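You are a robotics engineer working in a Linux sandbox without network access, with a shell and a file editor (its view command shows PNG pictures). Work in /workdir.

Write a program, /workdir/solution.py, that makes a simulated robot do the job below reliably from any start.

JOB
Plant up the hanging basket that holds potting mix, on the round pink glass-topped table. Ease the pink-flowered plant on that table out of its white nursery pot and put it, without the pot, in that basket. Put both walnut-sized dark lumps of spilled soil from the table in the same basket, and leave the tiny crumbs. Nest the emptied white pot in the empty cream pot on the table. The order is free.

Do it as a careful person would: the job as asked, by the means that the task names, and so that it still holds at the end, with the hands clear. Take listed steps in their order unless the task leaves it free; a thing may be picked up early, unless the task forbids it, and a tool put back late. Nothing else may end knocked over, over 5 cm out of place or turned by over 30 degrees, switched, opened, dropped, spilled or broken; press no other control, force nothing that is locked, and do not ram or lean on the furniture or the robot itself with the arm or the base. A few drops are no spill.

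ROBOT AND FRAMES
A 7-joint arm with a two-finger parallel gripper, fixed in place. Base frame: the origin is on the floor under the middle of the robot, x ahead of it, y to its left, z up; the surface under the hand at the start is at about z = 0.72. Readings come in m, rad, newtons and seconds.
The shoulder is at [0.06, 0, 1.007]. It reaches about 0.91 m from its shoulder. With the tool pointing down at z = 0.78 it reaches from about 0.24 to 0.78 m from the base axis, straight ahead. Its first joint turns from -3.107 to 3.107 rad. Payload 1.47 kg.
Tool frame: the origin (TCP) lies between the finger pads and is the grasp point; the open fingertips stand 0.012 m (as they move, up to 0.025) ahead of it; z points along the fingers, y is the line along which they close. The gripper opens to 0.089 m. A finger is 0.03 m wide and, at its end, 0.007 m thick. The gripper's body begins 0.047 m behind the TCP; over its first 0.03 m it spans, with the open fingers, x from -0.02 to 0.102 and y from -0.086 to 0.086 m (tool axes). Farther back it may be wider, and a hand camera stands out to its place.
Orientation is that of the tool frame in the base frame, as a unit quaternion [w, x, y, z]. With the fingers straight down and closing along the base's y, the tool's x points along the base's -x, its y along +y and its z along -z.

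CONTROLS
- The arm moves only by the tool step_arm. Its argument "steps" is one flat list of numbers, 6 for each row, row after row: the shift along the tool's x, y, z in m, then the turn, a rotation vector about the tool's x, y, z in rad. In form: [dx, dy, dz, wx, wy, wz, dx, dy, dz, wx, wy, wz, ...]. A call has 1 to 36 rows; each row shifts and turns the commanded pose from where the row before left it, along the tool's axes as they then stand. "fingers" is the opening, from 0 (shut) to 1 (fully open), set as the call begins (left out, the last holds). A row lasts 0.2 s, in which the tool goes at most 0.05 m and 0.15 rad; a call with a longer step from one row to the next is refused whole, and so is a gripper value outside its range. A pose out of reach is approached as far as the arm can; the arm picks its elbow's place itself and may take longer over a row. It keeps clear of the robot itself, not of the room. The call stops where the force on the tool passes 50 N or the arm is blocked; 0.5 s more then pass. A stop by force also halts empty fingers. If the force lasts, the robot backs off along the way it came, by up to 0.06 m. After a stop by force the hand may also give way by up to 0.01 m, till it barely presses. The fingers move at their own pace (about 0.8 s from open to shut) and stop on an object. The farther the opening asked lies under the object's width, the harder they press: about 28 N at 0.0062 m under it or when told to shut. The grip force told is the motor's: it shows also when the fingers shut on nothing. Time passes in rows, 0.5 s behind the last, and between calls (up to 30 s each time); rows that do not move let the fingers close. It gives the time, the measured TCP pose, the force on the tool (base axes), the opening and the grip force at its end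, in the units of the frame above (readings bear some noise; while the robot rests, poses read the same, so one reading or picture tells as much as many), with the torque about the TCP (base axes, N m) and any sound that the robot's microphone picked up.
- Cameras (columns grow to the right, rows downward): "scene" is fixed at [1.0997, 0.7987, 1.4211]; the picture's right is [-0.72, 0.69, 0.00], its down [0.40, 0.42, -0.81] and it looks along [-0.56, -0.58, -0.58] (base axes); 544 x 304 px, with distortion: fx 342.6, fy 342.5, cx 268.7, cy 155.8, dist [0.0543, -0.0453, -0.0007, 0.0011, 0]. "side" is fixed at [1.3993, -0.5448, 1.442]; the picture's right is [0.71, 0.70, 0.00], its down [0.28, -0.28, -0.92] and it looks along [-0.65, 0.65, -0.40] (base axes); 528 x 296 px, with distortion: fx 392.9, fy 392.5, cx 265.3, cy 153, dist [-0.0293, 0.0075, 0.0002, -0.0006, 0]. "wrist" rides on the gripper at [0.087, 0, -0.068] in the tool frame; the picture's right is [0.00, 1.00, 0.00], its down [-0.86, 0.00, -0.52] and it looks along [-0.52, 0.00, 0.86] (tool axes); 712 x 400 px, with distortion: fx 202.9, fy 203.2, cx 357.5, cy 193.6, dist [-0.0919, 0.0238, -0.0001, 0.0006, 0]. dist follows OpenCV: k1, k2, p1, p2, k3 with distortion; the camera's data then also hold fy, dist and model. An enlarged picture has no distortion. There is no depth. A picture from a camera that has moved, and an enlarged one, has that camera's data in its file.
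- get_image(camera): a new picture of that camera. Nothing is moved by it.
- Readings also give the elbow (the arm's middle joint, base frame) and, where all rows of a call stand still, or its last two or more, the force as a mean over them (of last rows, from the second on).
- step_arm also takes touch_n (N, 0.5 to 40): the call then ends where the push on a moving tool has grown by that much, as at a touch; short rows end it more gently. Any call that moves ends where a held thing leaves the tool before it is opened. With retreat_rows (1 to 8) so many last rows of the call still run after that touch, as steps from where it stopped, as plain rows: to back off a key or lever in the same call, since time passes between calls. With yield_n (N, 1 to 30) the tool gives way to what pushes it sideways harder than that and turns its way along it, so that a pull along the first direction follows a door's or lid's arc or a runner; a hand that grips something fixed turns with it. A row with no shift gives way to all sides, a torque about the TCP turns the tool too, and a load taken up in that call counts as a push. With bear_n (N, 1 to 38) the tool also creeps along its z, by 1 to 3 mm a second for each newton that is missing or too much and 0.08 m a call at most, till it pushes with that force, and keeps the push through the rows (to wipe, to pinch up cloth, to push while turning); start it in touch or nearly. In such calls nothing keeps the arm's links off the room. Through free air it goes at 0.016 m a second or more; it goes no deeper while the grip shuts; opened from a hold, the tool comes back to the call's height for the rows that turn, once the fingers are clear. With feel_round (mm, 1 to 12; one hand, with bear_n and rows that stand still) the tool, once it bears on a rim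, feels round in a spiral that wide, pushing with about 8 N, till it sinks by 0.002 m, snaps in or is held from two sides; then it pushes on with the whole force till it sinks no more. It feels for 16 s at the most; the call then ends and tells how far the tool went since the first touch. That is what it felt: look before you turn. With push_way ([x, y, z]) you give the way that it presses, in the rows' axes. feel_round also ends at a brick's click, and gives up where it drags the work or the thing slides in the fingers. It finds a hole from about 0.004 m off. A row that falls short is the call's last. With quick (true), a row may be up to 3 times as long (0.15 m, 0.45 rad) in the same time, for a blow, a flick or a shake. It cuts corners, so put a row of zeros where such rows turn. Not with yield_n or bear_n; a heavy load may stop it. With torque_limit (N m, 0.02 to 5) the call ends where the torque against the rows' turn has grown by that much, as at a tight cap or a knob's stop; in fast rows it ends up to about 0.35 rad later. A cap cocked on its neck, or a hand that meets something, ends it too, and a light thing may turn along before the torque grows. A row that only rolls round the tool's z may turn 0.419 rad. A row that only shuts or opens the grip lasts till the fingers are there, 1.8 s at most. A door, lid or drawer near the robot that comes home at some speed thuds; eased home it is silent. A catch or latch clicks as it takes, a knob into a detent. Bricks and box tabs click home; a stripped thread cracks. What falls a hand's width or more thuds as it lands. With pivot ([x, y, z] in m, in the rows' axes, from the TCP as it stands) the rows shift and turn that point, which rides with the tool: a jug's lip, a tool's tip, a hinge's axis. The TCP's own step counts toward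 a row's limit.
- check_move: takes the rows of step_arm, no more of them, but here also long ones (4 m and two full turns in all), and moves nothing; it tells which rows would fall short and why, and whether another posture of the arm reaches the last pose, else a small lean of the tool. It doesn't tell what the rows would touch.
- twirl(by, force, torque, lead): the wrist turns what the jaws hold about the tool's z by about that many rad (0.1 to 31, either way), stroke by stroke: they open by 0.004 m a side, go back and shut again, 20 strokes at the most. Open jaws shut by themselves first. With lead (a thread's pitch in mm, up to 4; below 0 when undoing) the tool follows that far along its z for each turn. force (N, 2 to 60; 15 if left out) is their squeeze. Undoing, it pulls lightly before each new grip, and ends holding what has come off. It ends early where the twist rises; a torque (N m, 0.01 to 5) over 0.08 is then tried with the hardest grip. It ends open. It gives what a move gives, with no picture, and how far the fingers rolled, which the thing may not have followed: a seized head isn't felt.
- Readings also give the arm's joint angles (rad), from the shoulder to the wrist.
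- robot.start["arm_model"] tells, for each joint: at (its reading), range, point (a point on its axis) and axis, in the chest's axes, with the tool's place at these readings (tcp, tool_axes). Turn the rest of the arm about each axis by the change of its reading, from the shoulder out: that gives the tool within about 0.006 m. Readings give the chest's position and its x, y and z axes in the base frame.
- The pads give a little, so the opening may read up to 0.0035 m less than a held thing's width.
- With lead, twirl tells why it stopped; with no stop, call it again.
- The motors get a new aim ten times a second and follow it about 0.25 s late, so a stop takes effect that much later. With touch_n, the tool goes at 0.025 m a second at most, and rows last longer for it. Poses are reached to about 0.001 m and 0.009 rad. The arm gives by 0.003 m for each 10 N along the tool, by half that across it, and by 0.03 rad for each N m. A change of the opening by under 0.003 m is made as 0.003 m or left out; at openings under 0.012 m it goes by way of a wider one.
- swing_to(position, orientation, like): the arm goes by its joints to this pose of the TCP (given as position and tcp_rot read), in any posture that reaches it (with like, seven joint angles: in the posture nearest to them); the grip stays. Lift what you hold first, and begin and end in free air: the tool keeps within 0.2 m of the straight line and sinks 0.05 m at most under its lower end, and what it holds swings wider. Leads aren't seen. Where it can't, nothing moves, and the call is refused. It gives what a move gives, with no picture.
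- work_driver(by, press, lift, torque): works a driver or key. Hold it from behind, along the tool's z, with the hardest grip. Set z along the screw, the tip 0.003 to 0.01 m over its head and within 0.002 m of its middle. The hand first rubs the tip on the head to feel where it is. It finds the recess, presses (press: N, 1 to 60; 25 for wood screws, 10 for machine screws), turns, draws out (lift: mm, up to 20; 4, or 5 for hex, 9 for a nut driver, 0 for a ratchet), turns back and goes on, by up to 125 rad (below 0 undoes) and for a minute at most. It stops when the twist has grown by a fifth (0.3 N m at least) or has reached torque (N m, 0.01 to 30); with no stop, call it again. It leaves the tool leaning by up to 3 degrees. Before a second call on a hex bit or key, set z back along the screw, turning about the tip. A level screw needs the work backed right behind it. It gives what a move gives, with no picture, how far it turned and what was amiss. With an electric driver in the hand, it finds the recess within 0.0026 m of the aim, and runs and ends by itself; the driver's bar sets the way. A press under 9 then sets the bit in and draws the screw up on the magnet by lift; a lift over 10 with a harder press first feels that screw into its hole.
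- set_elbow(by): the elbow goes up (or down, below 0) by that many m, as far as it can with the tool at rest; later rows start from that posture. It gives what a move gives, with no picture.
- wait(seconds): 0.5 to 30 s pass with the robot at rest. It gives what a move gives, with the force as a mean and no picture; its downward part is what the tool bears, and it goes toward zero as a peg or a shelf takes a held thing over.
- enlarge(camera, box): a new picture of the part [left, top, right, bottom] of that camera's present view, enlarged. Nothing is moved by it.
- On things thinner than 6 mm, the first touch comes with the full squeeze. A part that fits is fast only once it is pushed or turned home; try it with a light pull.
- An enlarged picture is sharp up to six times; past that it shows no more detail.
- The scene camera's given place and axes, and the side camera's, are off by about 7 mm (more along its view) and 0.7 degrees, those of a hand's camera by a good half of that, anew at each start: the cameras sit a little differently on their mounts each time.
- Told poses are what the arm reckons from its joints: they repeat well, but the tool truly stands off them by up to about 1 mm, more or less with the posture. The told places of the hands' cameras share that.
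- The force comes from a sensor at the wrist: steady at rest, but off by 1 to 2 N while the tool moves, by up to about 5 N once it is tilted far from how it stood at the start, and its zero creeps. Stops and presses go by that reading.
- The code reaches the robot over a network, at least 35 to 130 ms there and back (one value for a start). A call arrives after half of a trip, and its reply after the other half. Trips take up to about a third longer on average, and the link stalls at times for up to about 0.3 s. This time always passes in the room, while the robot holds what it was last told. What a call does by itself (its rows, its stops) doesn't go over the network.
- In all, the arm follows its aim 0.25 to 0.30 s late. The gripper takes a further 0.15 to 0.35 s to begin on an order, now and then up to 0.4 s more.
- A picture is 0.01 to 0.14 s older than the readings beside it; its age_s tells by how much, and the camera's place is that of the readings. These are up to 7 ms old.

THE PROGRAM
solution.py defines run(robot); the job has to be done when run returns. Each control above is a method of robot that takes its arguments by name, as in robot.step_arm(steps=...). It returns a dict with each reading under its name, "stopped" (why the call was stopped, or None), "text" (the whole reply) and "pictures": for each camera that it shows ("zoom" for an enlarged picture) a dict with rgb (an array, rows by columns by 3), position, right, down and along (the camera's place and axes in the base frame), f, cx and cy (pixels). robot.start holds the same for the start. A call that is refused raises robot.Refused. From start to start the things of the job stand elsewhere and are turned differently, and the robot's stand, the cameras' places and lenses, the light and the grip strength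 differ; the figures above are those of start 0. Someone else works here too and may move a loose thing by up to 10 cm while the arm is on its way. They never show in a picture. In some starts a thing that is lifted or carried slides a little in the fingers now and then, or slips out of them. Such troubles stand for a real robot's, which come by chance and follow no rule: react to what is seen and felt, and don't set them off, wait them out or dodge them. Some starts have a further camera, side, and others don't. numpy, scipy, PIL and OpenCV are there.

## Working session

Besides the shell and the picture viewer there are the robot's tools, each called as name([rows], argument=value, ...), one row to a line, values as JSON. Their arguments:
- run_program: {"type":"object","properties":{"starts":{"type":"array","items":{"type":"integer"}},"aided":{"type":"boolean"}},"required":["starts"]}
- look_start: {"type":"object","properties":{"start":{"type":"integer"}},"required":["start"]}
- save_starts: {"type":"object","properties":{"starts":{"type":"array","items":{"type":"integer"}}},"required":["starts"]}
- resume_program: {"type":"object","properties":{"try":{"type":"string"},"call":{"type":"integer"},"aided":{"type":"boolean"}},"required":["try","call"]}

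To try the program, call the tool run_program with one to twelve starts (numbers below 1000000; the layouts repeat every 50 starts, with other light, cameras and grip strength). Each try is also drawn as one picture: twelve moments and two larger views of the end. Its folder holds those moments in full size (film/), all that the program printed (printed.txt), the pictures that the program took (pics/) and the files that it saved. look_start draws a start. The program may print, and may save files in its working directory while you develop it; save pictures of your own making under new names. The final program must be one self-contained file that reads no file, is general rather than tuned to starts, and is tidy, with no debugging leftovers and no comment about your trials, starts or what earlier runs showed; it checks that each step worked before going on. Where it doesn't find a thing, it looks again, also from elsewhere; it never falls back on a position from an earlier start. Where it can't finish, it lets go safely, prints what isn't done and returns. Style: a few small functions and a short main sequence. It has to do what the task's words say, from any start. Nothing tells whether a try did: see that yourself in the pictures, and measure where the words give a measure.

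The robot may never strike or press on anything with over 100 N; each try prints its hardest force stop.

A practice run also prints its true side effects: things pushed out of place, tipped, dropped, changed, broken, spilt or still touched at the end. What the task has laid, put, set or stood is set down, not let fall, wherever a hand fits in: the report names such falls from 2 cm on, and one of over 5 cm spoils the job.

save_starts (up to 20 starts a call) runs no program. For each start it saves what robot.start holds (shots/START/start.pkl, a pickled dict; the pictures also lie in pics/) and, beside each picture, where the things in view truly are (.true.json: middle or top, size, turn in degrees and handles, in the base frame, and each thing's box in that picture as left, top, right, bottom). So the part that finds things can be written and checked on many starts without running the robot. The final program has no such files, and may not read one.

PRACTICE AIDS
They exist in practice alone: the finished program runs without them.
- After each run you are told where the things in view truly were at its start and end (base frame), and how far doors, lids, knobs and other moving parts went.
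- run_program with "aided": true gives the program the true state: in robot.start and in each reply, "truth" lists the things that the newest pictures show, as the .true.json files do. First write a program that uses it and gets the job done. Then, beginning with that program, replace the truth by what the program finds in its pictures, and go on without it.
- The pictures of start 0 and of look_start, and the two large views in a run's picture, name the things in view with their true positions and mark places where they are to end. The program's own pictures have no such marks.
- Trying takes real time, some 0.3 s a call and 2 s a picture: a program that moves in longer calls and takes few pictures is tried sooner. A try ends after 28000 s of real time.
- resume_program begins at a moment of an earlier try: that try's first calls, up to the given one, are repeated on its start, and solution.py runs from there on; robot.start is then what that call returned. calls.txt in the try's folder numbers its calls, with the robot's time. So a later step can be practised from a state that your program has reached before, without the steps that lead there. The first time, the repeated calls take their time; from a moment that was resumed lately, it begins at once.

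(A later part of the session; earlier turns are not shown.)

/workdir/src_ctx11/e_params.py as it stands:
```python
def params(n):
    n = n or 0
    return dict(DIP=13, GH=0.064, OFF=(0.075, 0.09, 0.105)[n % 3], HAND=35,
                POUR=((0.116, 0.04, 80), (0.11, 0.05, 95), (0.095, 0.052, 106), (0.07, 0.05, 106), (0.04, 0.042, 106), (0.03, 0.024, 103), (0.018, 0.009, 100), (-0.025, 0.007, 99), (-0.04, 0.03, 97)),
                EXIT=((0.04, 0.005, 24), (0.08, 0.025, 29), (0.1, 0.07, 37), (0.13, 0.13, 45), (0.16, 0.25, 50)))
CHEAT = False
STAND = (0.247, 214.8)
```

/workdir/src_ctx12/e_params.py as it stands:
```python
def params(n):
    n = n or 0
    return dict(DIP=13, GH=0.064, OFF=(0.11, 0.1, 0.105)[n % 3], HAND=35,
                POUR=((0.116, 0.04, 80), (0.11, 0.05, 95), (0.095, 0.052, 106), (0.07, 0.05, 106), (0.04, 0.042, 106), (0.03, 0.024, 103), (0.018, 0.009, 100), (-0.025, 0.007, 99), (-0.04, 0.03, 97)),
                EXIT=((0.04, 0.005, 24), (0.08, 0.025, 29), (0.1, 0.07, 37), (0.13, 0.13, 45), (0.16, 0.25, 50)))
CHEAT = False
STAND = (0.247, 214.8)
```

```bash
cd /workdir; cat src/b_view.py
```

```text
# ---------------------------------------------------------------- pictures

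def solid(*circles):
    """Points on circles (radius, height) about a thing's axis; their hull is its shape."""
    return np.array([radius * heading(angle) + height * UP
                     for radius, height in circles for angle in range(0, 360, 12)])


POT = solid((POT_FOOT, 0), (POT_RIM, POT_HEIGHT))
BALL = solid((BALL_FOOT + 0.002, 0.001), (BALL_TOP, BALL_HEIGHT - 0.002))
LEAVES = solid((0.11, 0.135), (0.115, 0.18), (0.07, 0.235))
CLOD = solid((0.012, -0.012), (0.018, -0.005), (0.018, 0.005), (0.012, 0.012))
BASKET = solid((0.11, 0), (0.165, 0.08), (BASKET_RIM, BASKET_HEIGHT))


def placed(shape, foot, axes=np.eye(3)):
    return foot + shape @ axes.T


def ramp(values, middle, softness):
    return np.clip((values - middle) / softness, -1, 1)


def hand_parts(width):
    """Corner points, in the tool frame, of the parts of the hand that its camera sees."""
    y, tip = width / 2, 0.027 - 0.012 * (width / OPEN) ** 2
    boxes = [((y - 0.003, y + 0.013), (-0.03, tip)), ((y - 0.008, y + 0.034), (-0.07, tip - 0.038)),
             ((0, 0.08), (-0.08, -0.042))]
    return [np.array([(x, side * y, z) for x in (-0.02, 0.019) for y in ys for z in zs])
            for ys, zs in boxes for side in (1, -1)]


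class View:
    """A picture with its camera. Its colours are kept as brightness, redness and yellowness."""

    def __init__(self, picture, hand=np.eye(3), mounting=np.zeros(3)):
        self.hand = hand
        self.origin = picture["position"] + hand @ mounting
        self.axes = np.array([picture["right"], picture["down"], picture["along"]])
        self.focal = np.array([picture["f"], picture.get("fy", picture["f"])])
        self.centre = np.array([picture["cx"], picture["cy"]])
        self.distortion = np.array(picture.get("dist", np.zeros(5)))
        self.size = picture["rgb"].shape[:2]
        r, g, b = np.log(cv2.GaussianBlur(picture["rgb"].astype(np.float32), (0, 0), 1.2) + 8).transpose(2, 0, 1)
        self.colours = np.array([(r + g + b) / 3, r - g, g - b])
        self.pink = (r - g > 0.35) & (g - b < -0.08)

    def pixels(self, points):
        local = (points - self.origin) @ self.axes.T
        xy = local[..., :2] / np.maximum(local[..., 2:], 0.002)
        r2 = np.minimum((xy ** 2).sum(axis=-1, keepdims=True), ((self.centre / self.focal) ** 2).sum())
        k1, k2 = self.distortion[:2]
        return np.clip(self.centre + self.focal * xy * (1 + k1 * r2 + k2 * r2 ** 2), -9000, 9000)

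    def sample(self, image, points):
        return cv2.remap(image.astype(np.float32), self.pixels(points).astype(np.float32), None, cv2.INTER_LINEAR)

    def outline(self, points):
        """The window of the picture that the hull of the points lies in, and its mask there."""
        hull = cv2.convexHull(np.round(16 * self.pixels(points)).astype(np.int32))[:, 0]
        low = np.clip(hull.min(axis=0) // 16, 0, np.array(self.size[::-1]) - 1)
        high = np.clip(hull.max(axis=0) // 16 + 2, low + 1, self.size[::-1])
        mask = cv2.fillConvexPoly(np.zeros((high - low)[::-1], np.uint8), hull - 16 * low, 1, shift=4)
        return (slice(low[1], high[1]), slice(low[0], high[0])), mask.astype(bool)

    def region(self, hulls):
        covered = np.zeros(self.size, bool)
        for window, mask in map(self.outline, hulls):
            covered[window] |= mask
        return covered

    def classify(self, table, hand):
        """Maps of how much each pixel speaks for (1) or against (-1) pots, soil, leaves and basket."""
        camera = np.array([[self.focal[0], 0, self.centre[0]], [0, self.focal[1], self.centre[1]], [0, 0, 1]])
        grid = np.indices(self.size)[::-1].reshape(2, -1).T.astype(float)
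        xy = cv2.undistortPoints(grid[:, None], camera, self.distortion)[:, 0]
        rays = (np.c_[xy, np.ones(len(xy))] @ self.axes).reshape(*self.size, 3)
        ground = self.origin + rays * (TABLE - self.origin[2]) / np.minimum(rays[..., 2:], -1e-3)
        reach = np.linalg.norm(ground - table, axis=2)
        free = ~self.region(hand)
        bright, red, yellow = self.colours
        grey = free & (reach < GLASS) & (np.abs(red - 0.06) < 0.15) & (np.abs(yellow) < 0.1)
        grey = grey if grey.sum() > 200 else free
        grey = grey & (yellow < np.percentile(yellow[grey], 10) + 0.04)
        glass = grey & (np.abs(bright - np.percentile(bright[grey], 35)) < 0.25)
        bright, red, yellow = self.colours - np.median(self.colours[:, glass], axis=1)[:, None, None]
        green = (red < -0.12) & (yellow > 0.12)
        flowers = self.pink & (np.abs(reach - TABLE_RIM) > 0.03)
        plain = free & (cv2.dilate((green | flowers).astype(np.uint8), np.ones((3, 3))) == 0)
        pale = np.maximum(ramp(bright, 0.5, 0.2), np.minimum(ramp(bright, 0.1, 0.1), ramp(yellow, 0.1, 0.03)))
        floor = (reach > TABLE_RIM) & (yellow < 0.08) & (pale > 0)
        dull = (cv2.morphologyEx(bright, cv2.MORPH_OPEN, np.ones((9, 9))) < 0.55)
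        self.maps = {
            "pot": np.where(self.pink, -1, pale) * (plain & ~floor),
            "clod": np.where(dull, ramp(yellow, 0.04, 0.025), -1) * (plain & (reach < TABLE_RIM + 0.02)),
            "ball": np.where(dull, np.minimum(ramp(yellow, 0.06, 0.03), ramp(red, 0, 0.03)), -1) * (plain & (bright > -0.5)),
            "leaves": np.where(green | flowers & (reach < GLASS), 1, -0.4 * ~self.pink) * free,
            "basket": np.where(bright < -0.3, 0, np.minimum(ramp(yellow, 0.1, 0.05), ramp(red, 0.06, 0.04))) * plain}
        return self


class Evidence:
    """What some views say about one kind of thing, with other known things blanked out."""

    def __init__(self, views, kind, others=()):
        self.layers = [(view, view.maps[kind] * ~view.region(others)) for view in views]

    def votes(self, points):
        """The votes inside the outline of the points, and how many pixels that outline holds."""
        total, area = 0.0, 1
        for view, image in self.layers:
            window, mask = view.outline(points)
            total, area = total + image[window][mask].sum(), area + mask.sum()
        return total, area

    def score(self, points):
        return self.votes(points)[0]

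    def share(self, points):
        return np.divide(*self.votes(points))


def climb(score, guesses, steps):
    """From the best of the guesses, step uphill with ever shorter steps."""
    best = np.array(max(guesses, key=score), float)
    value, steps = score(best), np.diag(steps)
    moves = [a + b for a in (*steps, *-steps) for b in (0 * a, *steps, *-steps) if a @ b == 0]
    for scale in 0.5 ** np.arange(5):
        for _ in range(20):
            top, move = max(((score(best + scale * move), move) for move in moves), key=lambda pair: pair[0])
            if top <= value:
                break
            value, best = top, best + scale * move
    return best


def places_around(middle, radius, step):
    span = np.arange(-int(radius / step), int(radius / step) + 1) * step
    return [(middle[0] + x, middle[1] + y) for x in span for y in span if np.hypot(x, y) <= radius]


def flat_grid(middle, radius, step, z):
    span = np.arange(-radius, radius, step)
    x, y = np.meshgrid(middle[0] + span, middle[1] + span)
    return np.dstack([x, y, np.full_like(x, z)])


def ring_mean(image, inner, outer, step):
    """At each cell of a flat grid, the mean of the image over a ring round it."""
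    span = np.arange(-int(outer / step), int(outer / step) + 1) * step
    distance = np.hypot(*np.meshgrid(span, span))
    ring = (inner <= distance) & (distance < outer)
    return cv2.filter2D(image, -1, ring / ring.sum())


def find_table(views):
    """The middle of the pink ring, and the share of the ring that was seen."""
    grid = flat_grid((0, 0), 1.2, 0.004, TABLE)
    pink = sum(view.sample(view.pink, grid) for view in views) / len(views)
    fit = sum(sign * ring_mean(pink, TABLE_RIM + a, TABLE_RIM + b, 0.004)
              for sign, a, b in ((1, -0.012, 0.012), (-0.5, -0.04, -0.02), (-0.5, 0.02, 0.04)))
    return grid[np.unravel_index(fit.argmax(), fit.shape)], fit.max()


def find_upright(evidence, shape, middle, radius, z=TABLE):
    """The foot of the best fitting upright thing near the middle, and how well it fills its outline."""
    def points(place):
        return placed(shape, at_height(place, z))

    place = climb(lambda place: evidence.score(points(place)), places_around(middle, radius, 0.02), (0.008, 0.008))
    return at_height(place, z), evidence.share(points(place))


def find_clods(evidence, table):
    """The places of walnut-sized brown patches with bare glass round them, the clearest first."""
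    grid = flat_grid(table, TABLE_RIM + 0.04, 0.002, TABLE + 0.015)
    layers = [view.sample(image, grid) for view, image in evidence.layers]
    say = np.maximum(sum(np.abs(layer) for layer in layers), 1)
    brown = sum(layers) / say
    inside = ring_mean(brown, 0, 0.015, 0.002)
    around = ring_mean(brown, 0.03, 0.04, 0.002)
    fit = np.where((inside > 0.45) & (around < -0.15), inside - around, 0)
    fit[np.linalg.norm(grid[..., :2] - table[:2], axis=2) > TABLE_RIM] = 0
    clods = []
    while fit.max() > 1.25:
        peak = grid[np.unravel_index(fit.argmax(), fit.shape)]
        distance = np.linalg.norm(grid - peak, axis=2)
        clods.append(grid[(distance < 0.027) & (brown > 0)].mean(axis=0))
        fit[distance < 0.032] = 0
    return clods


def clod_outline(view, clod):
    """A lump's narrow and long widths and the azimuth of its length, from an enlarged view from above."""
    grid = flat_grid(clod, 0.05, 0.0007, clod[2])
    distance, yellow = np.linalg.norm(grid - clod, axis=2), cv2.blur(view.sample(view.colours[2], grid), (2, 2))
    edge = 0.25 * np.median(yellow[distance < 0.012]) + 0.75 * np.percentile(yellow[np.abs(distance - 0.04) < 0.005], 65)
    brown = cv2.morphologyEx(((yellow > edge) & (distance < 0.035)).astype(np.uint8), cv2.MORPH_OPEN, np.ones((4, 4)))
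    patches = cv2.findContours(brown, cv2.RETR_EXTERNAL, cv2.CHAIN_APPROX_NONE)[0]
    patch = max(patches, key=cv2.contourArea, default=None)
    if patch is None or min(cv2.minAreaRect(patch)[1]) < 30:
        raise Setback("the lump is no longer there")
    points = grid[cv2.fillConvexPoly(0 * brown, cv2.convexHull(patch), 1) > 0]
    slant = (view.origin - clod)[:2] / (view.origin - clod)[2]
    spreads, ways = np.linalg.eigh(np.cov(points[:, :2].T) - 0.007 ** 2 * np.outer(slant, slant))
    return 4 * np.sqrt(np.abs(spreads)), azimuth_of(ways[:, 1])


def find_lying(evidence, shape, tilt, middle, radius, azimuths=range(0, 360, 30)):
    """Foot and axes of the best fitting thing that lies tipped on the edge of its foot."""
    edge, height = np.hypot(*shape[0, :2]), shape[-1, 2]

    def pose(x, y, azimuth):
        axes = leaning(azimuth, tilt)
        return at_height((x, y) - height / 2 * axes[:2, 2], TABLE + edge * np.sin(np.radians(tilt))), axes

    def score(values):
        return evidence.score(placed(shape, *pose(*values)))

    places = places_around(middle, radius, 0.025)
    fits = [climb(score, [(*place, azimuth) for place in places], (0.008, 0.008, 8)) for azimuth in azimuths]
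    foot, axes = pose(*max(fits, key=score))
    return foot, axes, evidence.share(placed(shape, foot, axes))


def find_branch(evidence, foot, axes):
    """The angle of the trailing branch round the lying plant, from the top towards its left."""
    def fullness(angle):
        side = turn(UP, -angle) @ [-0.1, 0, 0]
        return evidence.share(placed(side + solid((0.03, 0.05), (0.03, 0.085)), foot, axes))

    angles = np.arange(-120, 121, 5)
    shares = np.convolve([fullness(angle) for angle in angles], np.ones(5) / 5, "same")
    return angles[shares.argmax()]
```

```bash
cd /workdir; sed -n 1,330p src/c_task.py
```

```text
# ---------------------------------------------------------------- what is where

class Job:
    """The arm, and where the things were last seen. A thing's place is the middle of its foot."""

    def __init__(self, robot):
        self.robot, self.arm = robot, Arm(robot)
        self.table, _ = find_table([View(picture) for picture in robot.start["pictures"].values()])
        self.basket = self.ahead = self.lane = self.plant = self.branch = self.cream_home = self.fallen = None
        self.pots, self.clods, self.gathered, self.mounting = {}, [], 0, np.zeros(3)

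    def spot(self, distance, angle):
        """A place on the table, by its distance from the middle and its angle from the basket."""
        return self.table + distance * heading(self.ahead + angle)

    def hulls(self, *but):
        things = {"basket": [placed(1.03 * BASKET, self.basket)]}
        things.update({name: [placed(1.12 * POT, foot - 0.01 * UP)] for name, foot in self.pots.items()})
        if self.plant:
            things["plant"] = [placed(1.1 * BALL, *self.plant)]
        return [hull for name, hulls in things.items() if name not in but for hull in hulls]

    def obstacles(self, *but):
        rings = [(self.basket, *ring) for ring in ((0.165, 0.192, 0.13, 0.157), (0.14, 0.175, 0.09, 0.13), (0, 0.15, 0, 0.06))]
        rings += [(foot, 0, *ring) for name, foot in self.pots.items() if name not in but
                  for ring in ((0.046, 0, 0.07), (POT_RIM, 0.07, POT_HEIGHT + foot[2] - TABLE))]
        rings += [(clod, 0, 0.022, 0, 0.03) for clod in self.clods]
        foot, axes = self.plant
        if axes[2, 2] < 0.8:
            return rings + [(foot + 0.17 * axes[:, 2], 0, 0.11, 0, 0.22), (foot + 0.055 * axes[:, 2], 0, 0.055, 0, 0.1)]
        return rings + [(foot, 0, radius, low + foot[2] - TABLE, high + foot[2] - TABLE)
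                        for radius, low, high in ((0.085, 0.122, 0.25), (0.105, 0.135, 0.215), (0.125, 0.145, 0.18))]

    def view(self):
        self.arm.rest()
        picture = self.robot.get_image(camera="wrist")["pictures"]["wrist"]
        hand = [placed(part, self.arm.p, self.arm.R) for part in hand_parts(self.arm.width)]
        return View(picture, self.arm.R, self.mounting).classify(self.table, hand)

    def close_view(self, view, place):
        column, row = np.clip(view.pixels(place), 36, np.array(view.size[::-1]) - 37).astype(int).tolist()
        reply = self.robot.enlarge(camera="wrist", box=[column - 36, row - 36, column + 36, row + 36])
        return View(reply["pictures"]["zoom"], self.arm.R, self.mounting)

    def sides(self, target):
        first = np.copysign(80, self.arm.joints[6])
        return azimuth_of(target) + np.array([first, -first, 180, 125, -125])

    def look(self, see, target, back, azimuths, count=2):
        """View the target from one side after another; tells whether `see` found what it looks for."""
        views = []
        for azimuth in azimuths:
            self.arm.travel(above(target - back * heading(azimuth)), tool(azimuth), OPEN)
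            views.append(self.view())
            if len(views) >= count and see(views[-count:]):
                return True
        return False

    def find(self, see, target, back=0.04, azimuths=None):
        if not self.look(see, target, back, self.sides(target) if azimuths is None else azimuths):
            raise Setback("it is not to be seen from any side")

    def see_table(self, views):
        self.table, ring = find_table(views)
        self.pots, self.plant = {}, None
        if ring < 0.1 or not self.see_basket(views):
            return False
        self.ahead = azimuth_of(self.basket - self.table)
        return self.see_potted(views) and self.see_pot(views, "cream", self.table, GLASS)

    def see_mounting(self, views):
        """Find the camera's offset on the hand that makes all the views agree on the cream pot's place."""
        feet, shares = zip(*(find_upright(Evidence([view], "pot", self.hulls("cream")), POT, self.pots["cream"], 0.12)
                             for view in views))
        equations = np.vstack([np.c_[np.eye(2), -view.hand[:2, :2]] for view in views])
        solution, misfit = np.linalg.lstsq(equations, np.array(feet)[:, :2].ravel(), rcond=None)[:2]
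        if min(shares) < 0.25 or misfit[0] > 0.007 ** 2:
            return False
        self.mounting[:2] += solution[2:]
        return True

    def see_basket(self, views):
        foot, share = find_upright(Evidence(views, "basket"), BASKET, self.table, 0.26)
        if share < 0.12 or apart(foot, self.table) > GLASS:
            return False
        self.basket, self.lane = foot, azimuth_of(foot) + 28
        return True

    def see_potted(self, views):
        foot, share = find_upright(Evidence(views, "leaves", self.hulls("white", "plant")), LEAVES, self.table, GLASS)
        if share < 0.25:
            return False
        if not self.see_pot(views, "white", foot, 0.03, 0.025):
            self.pots["white"] = foot
        self.plant = (self.pots["white"], np.eye(3))
        return True

    def see_pot(self, views, name, near, radius, least=0.25):
        others = self.hulls(name, *(["plant"] if self.plant and apart(self.plant[0], near) < 0.04 else []))
        shape = np.r_[POT, POT - (near[2] - TABLE) * UP]
        foot, share = find_upright(Evidence(views, "pot", others), shape, near, radius, near[2])
        if share > least:
            self.pots[name] = foot
        return share > least

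    def see_clods(self, views):
        self.see_basket(views)
        self.see_potted(views)
        self.see_pot(views, "cream", self.pots["cream"], 0.12)
        self.clods = find_clods(Evidence(views, "clod", self.hulls()), self.table)
        return bool(self.clods)

    def see_ball(self, views):
        foot, axes, share = find_lying(Evidence(views, "ball", self.hulls("plant")), BALL, LYING, self.table, GLASS)
        leaves = Evidence(views, "leaves")
        if share < 0.25 or apart(foot, self.table) > TABLE_RIM + 0.03 or leaves.share(placed(LEAVES, foot, axes)) < 0.15:
            return False
        self.plant = (foot, axes)
        self.branch = find_branch(leaves, foot, axes)
        return True

    def see_pots(self, views):
        """Find both empty pots; the white one may have fallen over."""
        self.see_basket(views)
        if not self.see_pot(views, "cream", self.pots["cream"], 0.12):
            return False
        evidence, near = Evidence(views, "pot", self.hulls("white")), self.pots["white"]
        foot, share = find_upright(evidence, POT, near, 0.2)
        *fallen, lying_share = find_lying(evidence, POT, POT_LYING, near, 0.2, range(0, 360, 45))
        self.fallen = fallen if evidence.score(placed(POT, *fallen)) > evidence.score(placed(POT, foot)) else None
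        if (lying_share if self.fallen else share) < 0.25:
            return False
        self.pots["white"] = foot
        return True

    def see_planted(self, views):
        foot, share = find_upright(Evidence(views, "leaves"), LEAVES, self.basket, 0.25, TABLE + 0.06)
        return share > 0.2 and apart(foot, self.basket) < BASKET_RIM + 0.06


def stand_clear(job):
    """Set down whatever is held, let go of it, and draw the hand back."""
    arm = job.arm
    if arm.holds():
        with suppress(Setback):
            arm.lower(TABLE + 0.025, 2.5)
        arm.grip(arm.width + 0.015)
    if arm.p[2] < TRAVEL - 0.05:
        with suppress(Setback):
            arm.go(arm.p - 0.14 * arm.R[:, 2], step=0.012)


def survey(job):
    job.find(job.see_table, job.table, 0.15)
    job.look(job.see_mounting, job.pots["cream"], 0.04, job.sides(job.pots["cream"]), 3)
    job.find(job.see_table, job.table, 0.15)
    return True


# ---------------------------------------------------------------- the lumps of soil

def measure_clod(job, clod):
    """A lump's place, the narrow and long widths of its firm core, and the azimuth of its length."""
    def merit(camera):
        sight = np.linspace(clod, camera, 12)[1:]
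        return min(least_gap(sight, 0, job.obstacles()), 0.04) - 0.1 * apart(camera, clod)

    camera = max((at_height(place, TRAVEL + 0.07) for place in places_around(clod, 0.15, 0.03)), key=merit)
    azimuth = next(side for side in job.sides(clod) if (clod - camera) @ heading(side) > -0.035)
    job.arm.travel(above(camera + 0.087 * heading(azimuth)), tool(azimuth), OPEN)
    view = job.view()
    seen = [c for c in find_clods(Evidence([view], "clod", job.hulls()), job.table) if apart(c, clod) < 0.02]
    clod = (clod + seen[0]) / 2 if seen else clod
    widths, length = clod_outline(job.close_view(view, clod), clod)
    return clod, np.interp(widths, (0.0335, 0.04, 0.0485, 0.0535), (0.0265, 0.0372, 0.039, 0.046)), length


def grasp_clod(job, clod):
    """Take a lump across its narrow way if the hand has room for that, or else across its length."""
    arm = job.arm
    clod, widths, length = measure_clod(job, clod)

    def way(quarter, askew, pitch, straight):
        reach = 0.024 * np.cos(np.radians(pitch)) + 0.013 * np.sin(np.radians(abs(pitch)))
        place, azimuth = at_height(clod, TABLE + 0.003 + reach), length + 90 * quarter + askew
        poses = [drawn_back(place, tool(azimuth, pitch), distance, straight) for distance in (0.2, 0.11, 0.06, 0.03, 0)]
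        poses.insert(0, (above(poses[0][0]), tool(azimuth)))
        return 18 * (quarter % 2) + askew / 5 + abs(pitch) / 6 - 5 * straight, poses

    ways = [way(*choice) for choice in product(range(4), (5, 15, 25, 35), range(-56, 49, 8), (0.03, 0.11, 0.2))]
    poses = best_way(arm, ways, 0.06, job.obstacles(), 0.01)
    place, R = poses[-1]
    arm.travel(*poses[0], 0.062)
    arm.follow(poses[1:4])
    if Evidence([job.view()], "clod", job.hulls()).share(placed(CLOD, clod)) < -0.2:
        failure = "the lump is no longer there"
    elif arm.follow(poses[4:], step=0.005, touch_n=3) and arm.p[2] > place[2] + 0.005:
        failure = "something is under the fingers"
    elif close_on_clod(arm, widths[int(abs(R[:, 1] @ heading(length)) > 0.7)]):
        return
    else:
        failure = "missed the lump"
    arm.grip(0.055)
    arm.follow([pose for pose in poses[::-1] if pose[0][2] > arm.p[2] + 0.005])
    raise Setback(failure)


def close_on_clod(arm, width):
    """Jaws that stop just short of their aim jolt a lump apart, so the aim lies well under its width."""
    arm.grip(width + 0.007)
    opening = width - 0.0052
    while opening > 0.015:
        arm.grip(opening)
        short = arm.width - opening
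        if short > 0.002 and arm.squeeze > 3:
            return True
        opening -= 0.0032 if arm.squeeze > 0.9 else 0.0045
    return False


def carry_clod(job, angle):
    """Carry the lump low to the basket, in one sweep over its rim, and down onto the mix."""
    arm, place = job.arm, job.basket + 0.092 * heading(job.lane + angle)
    start, R, azimuth = arm.p + 0.006 * UP, arm.R, azimuth_of(-arm.R[:, 0])

    def way_over(straight, share, gate, z, slant, by):
        back = start - straight * R[:, 2]
        low, gate = at_height(back, max(back[2], TABLE + 0.06)), at_height(job.spot(*gate), z)
        near = low + share * at_height(job.spot(0.12, 222) - low, 0)
        top = at_height(near + slant * (gate - near), z)
        poses = [(p, R) for p in (start, back, low, near, top)] + [(gate, tool(azimuth + by))]
        return 20 * straight - 3 * share + 40 * z + 10 * apart(gate, job.table) - slant + abs(by) / 30, poses

    def way_in(azimuth, lean):
        R = turn(heading(azimuth_of(place) - 90), lean) @ tool(azimuth)
        poses = [over[-1]] + [(at_height(place, z), R) for z in (0.92, 0.88, 0.825)]
        return lean / 10 + np.linalg.norm(rotation_vector(over[-1][1].T @ R)) / 2, poses

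    choices = product((0.024, 0.11, 0.2), (0, 0.3, 0.6, 1), ((0.05, 240), (0.12, 260)), (0.925, 1.01),
                      (0, 0.5), (0, 45, -45))
    over = best_way(arm, [way_over(*choice) for choice in choices], 0.04, job.obstacles(), 0.012, True)
    choices = product(range(0, 360, 15), range(0, 33, 8))
    down = best_way(arm, [way_in(*choice) for choice in choices], 0.055, job.obstacles(), 0.008, True)
    low = sum(p[2] < TABLE + 0.07 for p, _ in over)
    arm.follow(over[:low], step=0.015)
    arm.follow(over[low:] + down[1:-1], step=0.04, sweep=0.14)
    if not arm.holds():
        raise Slip("the fingers are empty")
    for _ in range(2):
        arm.lower(0.8, 1.2)
        arm.rest(1)
    arm.grip(arm.width + 0.01)
    arm.go(*down[1])


def gather_clod(job):
    sides = job.sides(job.table)
    if not job.look(job.see_clods, job.table, 0.15, sides if job.gathered < 2 else sides[:2]):
        return job.gathered >= 2
    clearest = job.clods[:max(1, 2 - job.gathered)]
    grasp_clod(job, job.clods.pop(np.argmax([apart(clod, job.pots["white"]) for clod in clearest])))
    try:
        carry_clod(job, 98 + 36 * (job.gathered % 2))
    except Slip:
        if apart(job.arm.p, job.basket) > 0.16:
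            raise
    job.gathered += 1
    return False


# ---------------------------------------------------------------- unpotting

def side_grasp(forward, up, dip, roll, azimuth=0):
    """A grasp from the side, as the place and frame of the tool in the thing's own axes."""
    return forward * heading(azimuth) + up * UP, tool(azimuth, 90 - dip, roll)


def held(place, axes, grasp, point=(0, 0)):
    """The tool pose that brings a point (forward, up) of a held thing with these axes to a place."""
    offset, frame = grasp
    return place + axes @ (offset - [point[0], 0, point[1]]), axes @ frame


def slew_to_reach(arm, pose_at, most):
    """By how much the hand's heading has to be turned to the right for a pose to be in easy reach."""
    return next((slew for slew in range(0, most, 5) if arm.kinematics.at_ease(*pose_at(slew))), most)


def grasp_potted(job):
    """Come in under the leaves, rolled so that the camera passes them, and take the pot's sides."""
    arm = job.arm
    slew = slew_to_reach(arm, lambda by: held(job.pots["white"], np.eye(3),
                                              side_grasp(-0.15, 0.068, 17, 230, job.ahead + 74.6 - by)), 25)
    azimuth = job.ahead + 74.6 - slew

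    def pose(back, rise, dip, roll=0):
        return job.pots["white"] - back * heading(azimuth) + (0.038 + rise) * UP, tool(azimuth, 90 - dip, 180 + roll)

    def see_again(within):
        before = job.pots["white"]
        if not job.see_pot([job.view()], "white", before, 0.02, 0.2) or apart(before, job.pots["white"]) > within:
            arm.follow([pose(0.15, 0.03, 17, 50), pose(0.19, 0.12, 35, 25)], step=0.02)
            raise Setback("the plant is no longer there")

    arm.travel(*pose(0.19, 0.29, 90), 0)
    arm.follow([pose(0.19, 0.12, 35, 25), pose(0.15, 0.03, 17, 50)])
    see_again(0.03)
    arm.follow([pose(0.15, 0.03, 17, 50), pose(0.075, 0.005, 17, 50), pose(0.075, 0, 12)], step=0.02, sweep=0.08)
    see_again(0.012)
    arm.grip(OPEN)
    arm.go(*pose(0.03, 0, 12), step=0.004)
    arm.go(*pose(-0.01, 0, 12), step=0.0012)
    arm.grip(0.078)
    if not arm.holds():
        raise Setback("missed the pot")
    arm.go(arm.p + 0.02 * UP, step=0.01)
    return HAND - slew


def pour(job, hand, steeper):
    """Tip the pot till the leaves lie on the table, and draw it back off the root ball."""
    arm = job.arm
    grasp = side_grasp(-0.006, 0.036, 7.5, 180, hand)
    spot, azimuth = job.spot(0.267, 178.5), job.ahead + 9.6

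    def tipped(s):
        return held(spot + 0.02 * UP, leaning(azimuth + 30 * (1 - s), 5 + 53 * s), grasp, (POT_FOOT, 0))
```

```bash
cd /workdir; sed -n 330,625p src/c_task.py; cat src/e_params.py
```

```text
    arm.go(*tipped(0), step=0.02, sweep=0.08)
    arm.follow([tipped(s) for s in np.linspace(0, 1, 9)[1:]])
    for along, rise, tilt in POUR:
        mouth = spot + along * heading(azimuth) + rise * UP
        arm.go(*held(mouth, leaning(azimuth, tilt + steeper), grasp, (POT_RIM, POT_HEIGHT)), step=0.004, sweep=0.04)
        if arm.squeeze < 7 and arm.aim > 0.07:
            arm.grip(arm.aim - 0.0032)
    arm.go(*held(job.spot(*STAND) + 0.15 * heading(azimuth + 170) + 0.07 * UP,
                 leaning(azimuth + 10, 55) @ turn(UP, 0.7 * hand), side_grasp(-0.008, 0.04, 8, 180)))


def stand_heading(job):
    def pose_at(slew):
        return held(job.spot(*STAND), np.eye(3), side_grasp(-0.1, 0.032, 18, 180, job.ahead + 44.6 - slew))

    return job.ahead + 44.6 - slew_to_reach(job.arm, pose_at, 40)


def right_pot(job):
    """Bring the pot upright, just over a free place beside the plant."""
    grasp = side_grasp(-0.008, 0.04, 8, 180)
    spot, azimuth = job.spot(*STAND), stand_heading(job)
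    job.arm.follow([held(spot - 0.03 * heading(azimuth) + 0.03 * UP, leaning(azimuth, 4), grasp),
                    held(spot + 0.02 * UP, leaning(azimuth, 4), grasp)])


def stand_pot(job):
    arm, azimuth = job.arm, stand_heading(job)
    if arm.lower(arm.p[2] - 0.035, 2) and arm.p[2] > TABLE + 0.046:
        arm.lower(TABLE + 0.04, 10)
    arm.grip(OPEN)
    start, R, u = arm.p, tool(azimuth, 72, 180), heading(azimuth)
    job.pots["white"] = job.spot(*STAND)
    arm.go(start - 0.008 * u - 0.008 * UP, R, step=0.004)
    arm.go(start - 0.09 * u - 0.008 * UP, R, step=0.008)
    arm.go(start - 0.12 * u + 0.2 * UP, tool(azimuth, 30, 180))


def pick_up_fallen(job):
    """Straddle the narrow end of the fallen pot, take it farther up, and stand it again."""
    arm, azimuth = job.arm, stand_heading(job)
    poses = [held(*job.fallen, side_grasp(forward, up, 8, 180))
             for forward, up in ((-0.16, 0.003), (-0.06, 0.003), (-0.008, 0.003), (-0.008, 0.04))]
    arm.travel(*poses[0], OPEN)
    arm.go(*poses[1])
    if arm.go(*poses[2], step=0.005, touch_n=3):
        raise Setback("the fingers met the pot")
    arm.go(*poses[3], step=0.004)
    arm.grip(0.079)
    if not arm.holds():
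        raise Setback("missed the fallen pot")
    arm.go(at_height(arm.p, 0.97), step=0.02)
    arm.go(at_height(job.spot(*STAND) - 0.06 * heading(azimuth), 0.97), tool(azimuth, 0, 180))
    arm.go(arm.p - 0.06 * UP, tool(azimuth, 70, 180))
    right_pot(job)
    stand_pot(job)


def unpot(job):
    if job.plant[1][2, 2] < 0.8 and job.look(job.see_ball, job.plant[0], 0.08, job.sides(job.plant[0])[:2]):
        return True
    job.find(job.see_potted, job.table, 0.15)
    hand = grasp_potted(job)
    full = job.arm.load()
    job.plant = (job.spot(0.237, 177) + 0.03 * UP, leaning(job.ahead, LYING))
    for steeper in (0, 6, 12):
        pour(job, hand, steeper)
        right_pot(job)
        emptied = full - job.arm.load() > 1.7
        if emptied:
            break
    stand_pot(job)
    return emptied


# ---------------------------------------------------------------- moving empty pots

def rim_pose(foot, side, flip, rise):
    """The pinch on the wall of a pot at the given side, the pads parallel to the wall."""
    R = turn(heading(side + 90), 7) @ tool(side + 90 * flip)
    return foot + (POT_RIM - 0.0025) * heading(side) + (POT_HEIGHT - 0.002 + rise) * UP, R


def pinch_pot(job, name, target, lift, turns):
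    """Pinch a pot's rim at a side where the hand has room all the way to the target."""
    arm, foot = job.arm, job.pots[name]

    def way(side, flip, other):
        poses = [rim_pose(foot, side, flip, rise) for rise in (0.16, 0.025, 0, lift + target[2] - foot[2])]
        poses += [rim_pose(target, other, flip, rise) for rise in (lift, 0)]
        return abs(other - side) / 30 + abs(wrapped(other - azimuth_of(-target))) / 60, poses

    ways = [way(side, flip, side + by) for side in range(0, 360, 15) for flip in (1, -1) for by in turns]
    poses = best_way(arm, ways, 0.03, job.obstacles("white", "cream"), 0.025)
    arm.travel(*poses[0], 0.032)
    arm.go(*poses[1])
    if not job.see_pot([job.view()], name, foot, 0.02, 0.15) or apart(foot, job.pots[name]) > 0.015:
        raise Setback("the pot is no longer there")
    if arm.go(*poses[2], step=0.005, touch_n=4):
        raise Setback("the fingers met the rim")
    arm.grip(0.012)
    arm.grip(0)
    if not arm.holds():
        arm.grip(0.03)
        raise Setback("missed the rim")
    return poses[3:]


def release_pot(job, name, foot):
    job.arm.grip(0.02)
    job.arm.go(job.arm.p - 0.1 * job.arm.R[:, 2])
    job.pots[name] = foot


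def shift_pot(job, name, target):
    """Move a pot, or two nested ones, just over the table without turning it."""
    arm = job.arm
    *poses, (home, _) = pinch_pot(job, name, target, 0.006, (0,))
    arm.follow(poses, step=0.012)
    arm.lower(home[2] - 0.008, 2)
    release_pot(job, name, target)


def make_room(job):
    """Move the cream pot aside if it stands where the plant is to be tipped out."""
    cream = job.pots["cream"]
    job.find(lambda views: job.see_pot(views, "cream", cream, 0.2), cream)
    cream = job.pots["cream"]
    if apart(cream, job.spot(*STAND)) > 0.125 and apart(cream, job.spot(0.1, 180)) > 0.17:
        return True
    if job.cream_home is None:
        job.cream_home = cream
    shift_pot(job, "cream", job.spot(0.22, 251))
    return False


def put_back(job):
    if job.cream_home is None:
        return True
    job.find(lambda views: job.see_pot(views, "white", job.pots["white"], 0.12), job.pots["white"])
    if apart(job.pots["white"], job.cream_home) < 0.02:
        return True
    shift_pot(job, "white", job.cream_home + NESTED * UP)
    return False


def nest(job):
    arm = job.arm
    job.find(job.see_pots, (job.pots["white"] + job.pots["cream"]) / 2)
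    if job.fallen:
        pick_up_fallen(job)
        return False
    foot, target = job.pots["white"], job.pots["cream"] + NESTED * UP
    lifted, over, (home, R) = pinch_pot(job, "white", target, 0.105, (0, 30, -30, 60, -60))
    arm.go(*lifted, step=0.025)
    arm.go(*over, step=0.025, sweep=0.1)
    if not arm.go(home + 0.04 * UP, R, step=0.015, touch_n=3):
        arm.lower(home[2] - 0.025, 3)
    if not arm.holds():
        raise Slip("the fingers are empty")
    if abs(arm.p[2] - home[2]) > 0.012:
        arm.follow([over, lifted], step=0.025, sweep=0.1)
        arm.lower(TABLE + 0.1, 2)
        release_pot(job, "white", foot)
        raise Setback("the pot did not sink into the other")
    release_pot(job, "white", target)
    del job.pots["cream"]
    return True


# ---------------------------------------------------------------- planting

def grasp_ball(job):
    """Slide the open fingers along the lying root ball from its foot, leaning off the trailing branch."""
    arm = job.arm
    lean = -np.sign(job.branch) * np.clip(85 - abs(job.branch), 0, 38)

    def pose(forward, up):
        foot, axes = job.plant
        return held(foot, axes @ turn(UP, -lean), side_grasp(forward, up, DIP, 0))

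    arm.travel(*pose(-0.11, 0.01), OPEN)
    foot, axes = job.plant
    evidence = Evidence([job.view()], "ball", job.hulls("plant"))
    seen, _, share = find_lying(evidence, BALL, LYING, foot + BALL_HEIGHT / 2 * axes[:, 2], 0, [azimuth_of(axes[:, 2])])
    if share < 0.4 or apart(seen, foot) > 0.015:
        raise Setback("the plant is no longer there")
    arm.go(*pose(-0.045, 0.012), step=0.015)
    arm.follow([pose(-0.005, 0.025), pose(-0.004, 0.045), pose(-0.004, GH + 0.008)], step=0.007)
    for width in np.arange(0.0798, 0.06, -0.0032):
        arm.grip(width)
        if arm.squeeze > 13:
            return
    raise Setback("missed the root ball")


def planting_pose(job, reach, z, left=7):
    """The hand holding the plant with its foot beyond the basket's middle, leaning towards its branch."""
    forward = heading(job.lane)
    axes = turn(forward, -left * np.sign(job.branch)) @ leaning(job.lane, 9)
    return held(at_height(job.basket + reach * forward, z), axes, side_grasp(-0.004, GH, DIP, 0))


def carry_plant(job):
    """Right the plant and carry it over the rim of the basket."""
    arm, (_, axes) = job.arm, job.plant
    start, R, hinge = arm.p, arm.R, unit(np.cross(axes[:, 2], UP))
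    back = -0.05 * heading(azimuth_of(axes[:, 2]))
    over, level = planting_pose(job, 0.117, 0.905, 0)
    try:
        arm.follow([(start + 0.1 * s * UP + min(4 * s, 1) * back, turn(hinge, s * LYING) @ R)
                    for s in np.linspace(0, 0.95, 16)[1:]])
        arm.follow([(at_height(job.spot(0.12, 195), over[2]), level), (over, level)], step=0.025)
        arm.go(*planting_pose(job, 0.117, 0.85), step=0.012, sweep=0.06)
    finally:
        job.plant = (at_height(arm.p, TABLE), axes)


def bed_in(job):
    """Rock the root ball down into the mix, drawing it back as its foot slides down the slope."""
    arm, reach = job.arm, 0.117
    load = arm.load()
    arm.lower(planting_pose(job, reach, 0.8)[0][2], 2.5)
    z = arm.p[2] - planting_pose(job, reach, 0)[0][2]
    for _ in range(9):
        if z > 0.799 and load + arm.force[2] < 11:
            z, reach = z - 0.005, reach - 0.002
        p, R = planting_pose(job, reach, z)
        arm.follow([(p, R @ turn(UP, roll)) for roll in (4, -4, 4, -4, 0)], sweep=0.07)


def leave_plant(job):
    """Open the fingers, turn them off the branch, and back out from under the leaves."""
    arm = job.arm
    arm.grip(OPEN)
    start, R = arm.p, arm.R
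    away = 14 - slew_to_reach(arm, lambda by: (start, turn(UP, 14 - by) @ R), 10) if job.branch > 0 else 0
    with suppress(Setback):
        arm.go(start + 0.004 * UP, turn(UP, away) @ R, sweep=0.06)
    arm.follow([(start - back * heading(job.lane + away) + rise * UP, tool(job.lane + away, 90 - dip))
                for back, rise, dip in EXIT], step=0.007, sweep=0.05)


def find_plant(job):
    """View the lying plant from behind its foot, where the leaves hide neither ball nor branch."""
    for _ in range(2):
        foot, axes = job.plant
        job.find(job.see_ball, foot, 0.08, azimuth_of(axes[:, 2]) + np.array([50, -50, 180, 110, -110]))
        if apart(foot, job.plant[0]) < 0.04 and axes[:, 2] @ job.plant[1][:, 2] > 0.95:
            break


def plant_up(job):
    if apart(job.plant[0], job.basket) < BASKET_RIM and job.look(job.see_planted, job.basket, 0.1, job.sides(job.basket)):
        return True
    find_plant(job)
    grasp_ball(job)
    carry_plant(job)
    try:
        bed_in(job)
    except Setback as why:
        print("bed_in:", why)
    leave_plant(job)
    return False


# ---------------------------------------------------------------- the job

def persist(job, step, tries):
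    """Run a step till it reports that it is done."""
    for _ in range(tries):
        try:
            if step(job):
                return True
        except Setback as why:
            print(f"{step.__name__}: {why}")
            stand_clear(job)
    return False


def main(robot):
    job = Job(robot)
    found = persist(job, survey, 3)
    gathered = found and persist(job, gather_clod, 10)
    bare = found and persist(job, make_room, 4) and persist(job, unpot, 3)
    nested = bare and persist(job, nest, 5)
    planted = bare and persist(job, plant_up, 5)
    tidy = not nested or persist(job, put_back, 4)
    for done, part in ((gathered, "both lumps of soil in the basket"), (planted, "the plant in the basket"),
                       (nested, "the white pot in the cream pot"), (tidy, "the cream pot back in its place")):
        if not done:
            print("not done:", part)
def params(n):
    n = n or 0
    return dict(DIP=13, GH=0.064, HAND=35,
                POUR=((0.116, 0.04, 80), (0.11, 0.05, 95), (0.095, 0.052, 106), (0.07, 0.05, 106), (0.04, 0.042, 106), (0.03, 0.024, 103), (0.018, 0.009, 100), (-0.025, 0.007, 99), (-0.04, 0.03, 97)),
                EXIT=((0.03, 0.008, 24), (0.06, 0.018, 27), (0.09, 0.035, 30), (0.115, 0.075, 37), (0.14, 0.13, 45), (0.16, 0.25, 50)))
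CHEAT = False
STAND = (0.247, 214.8)
```

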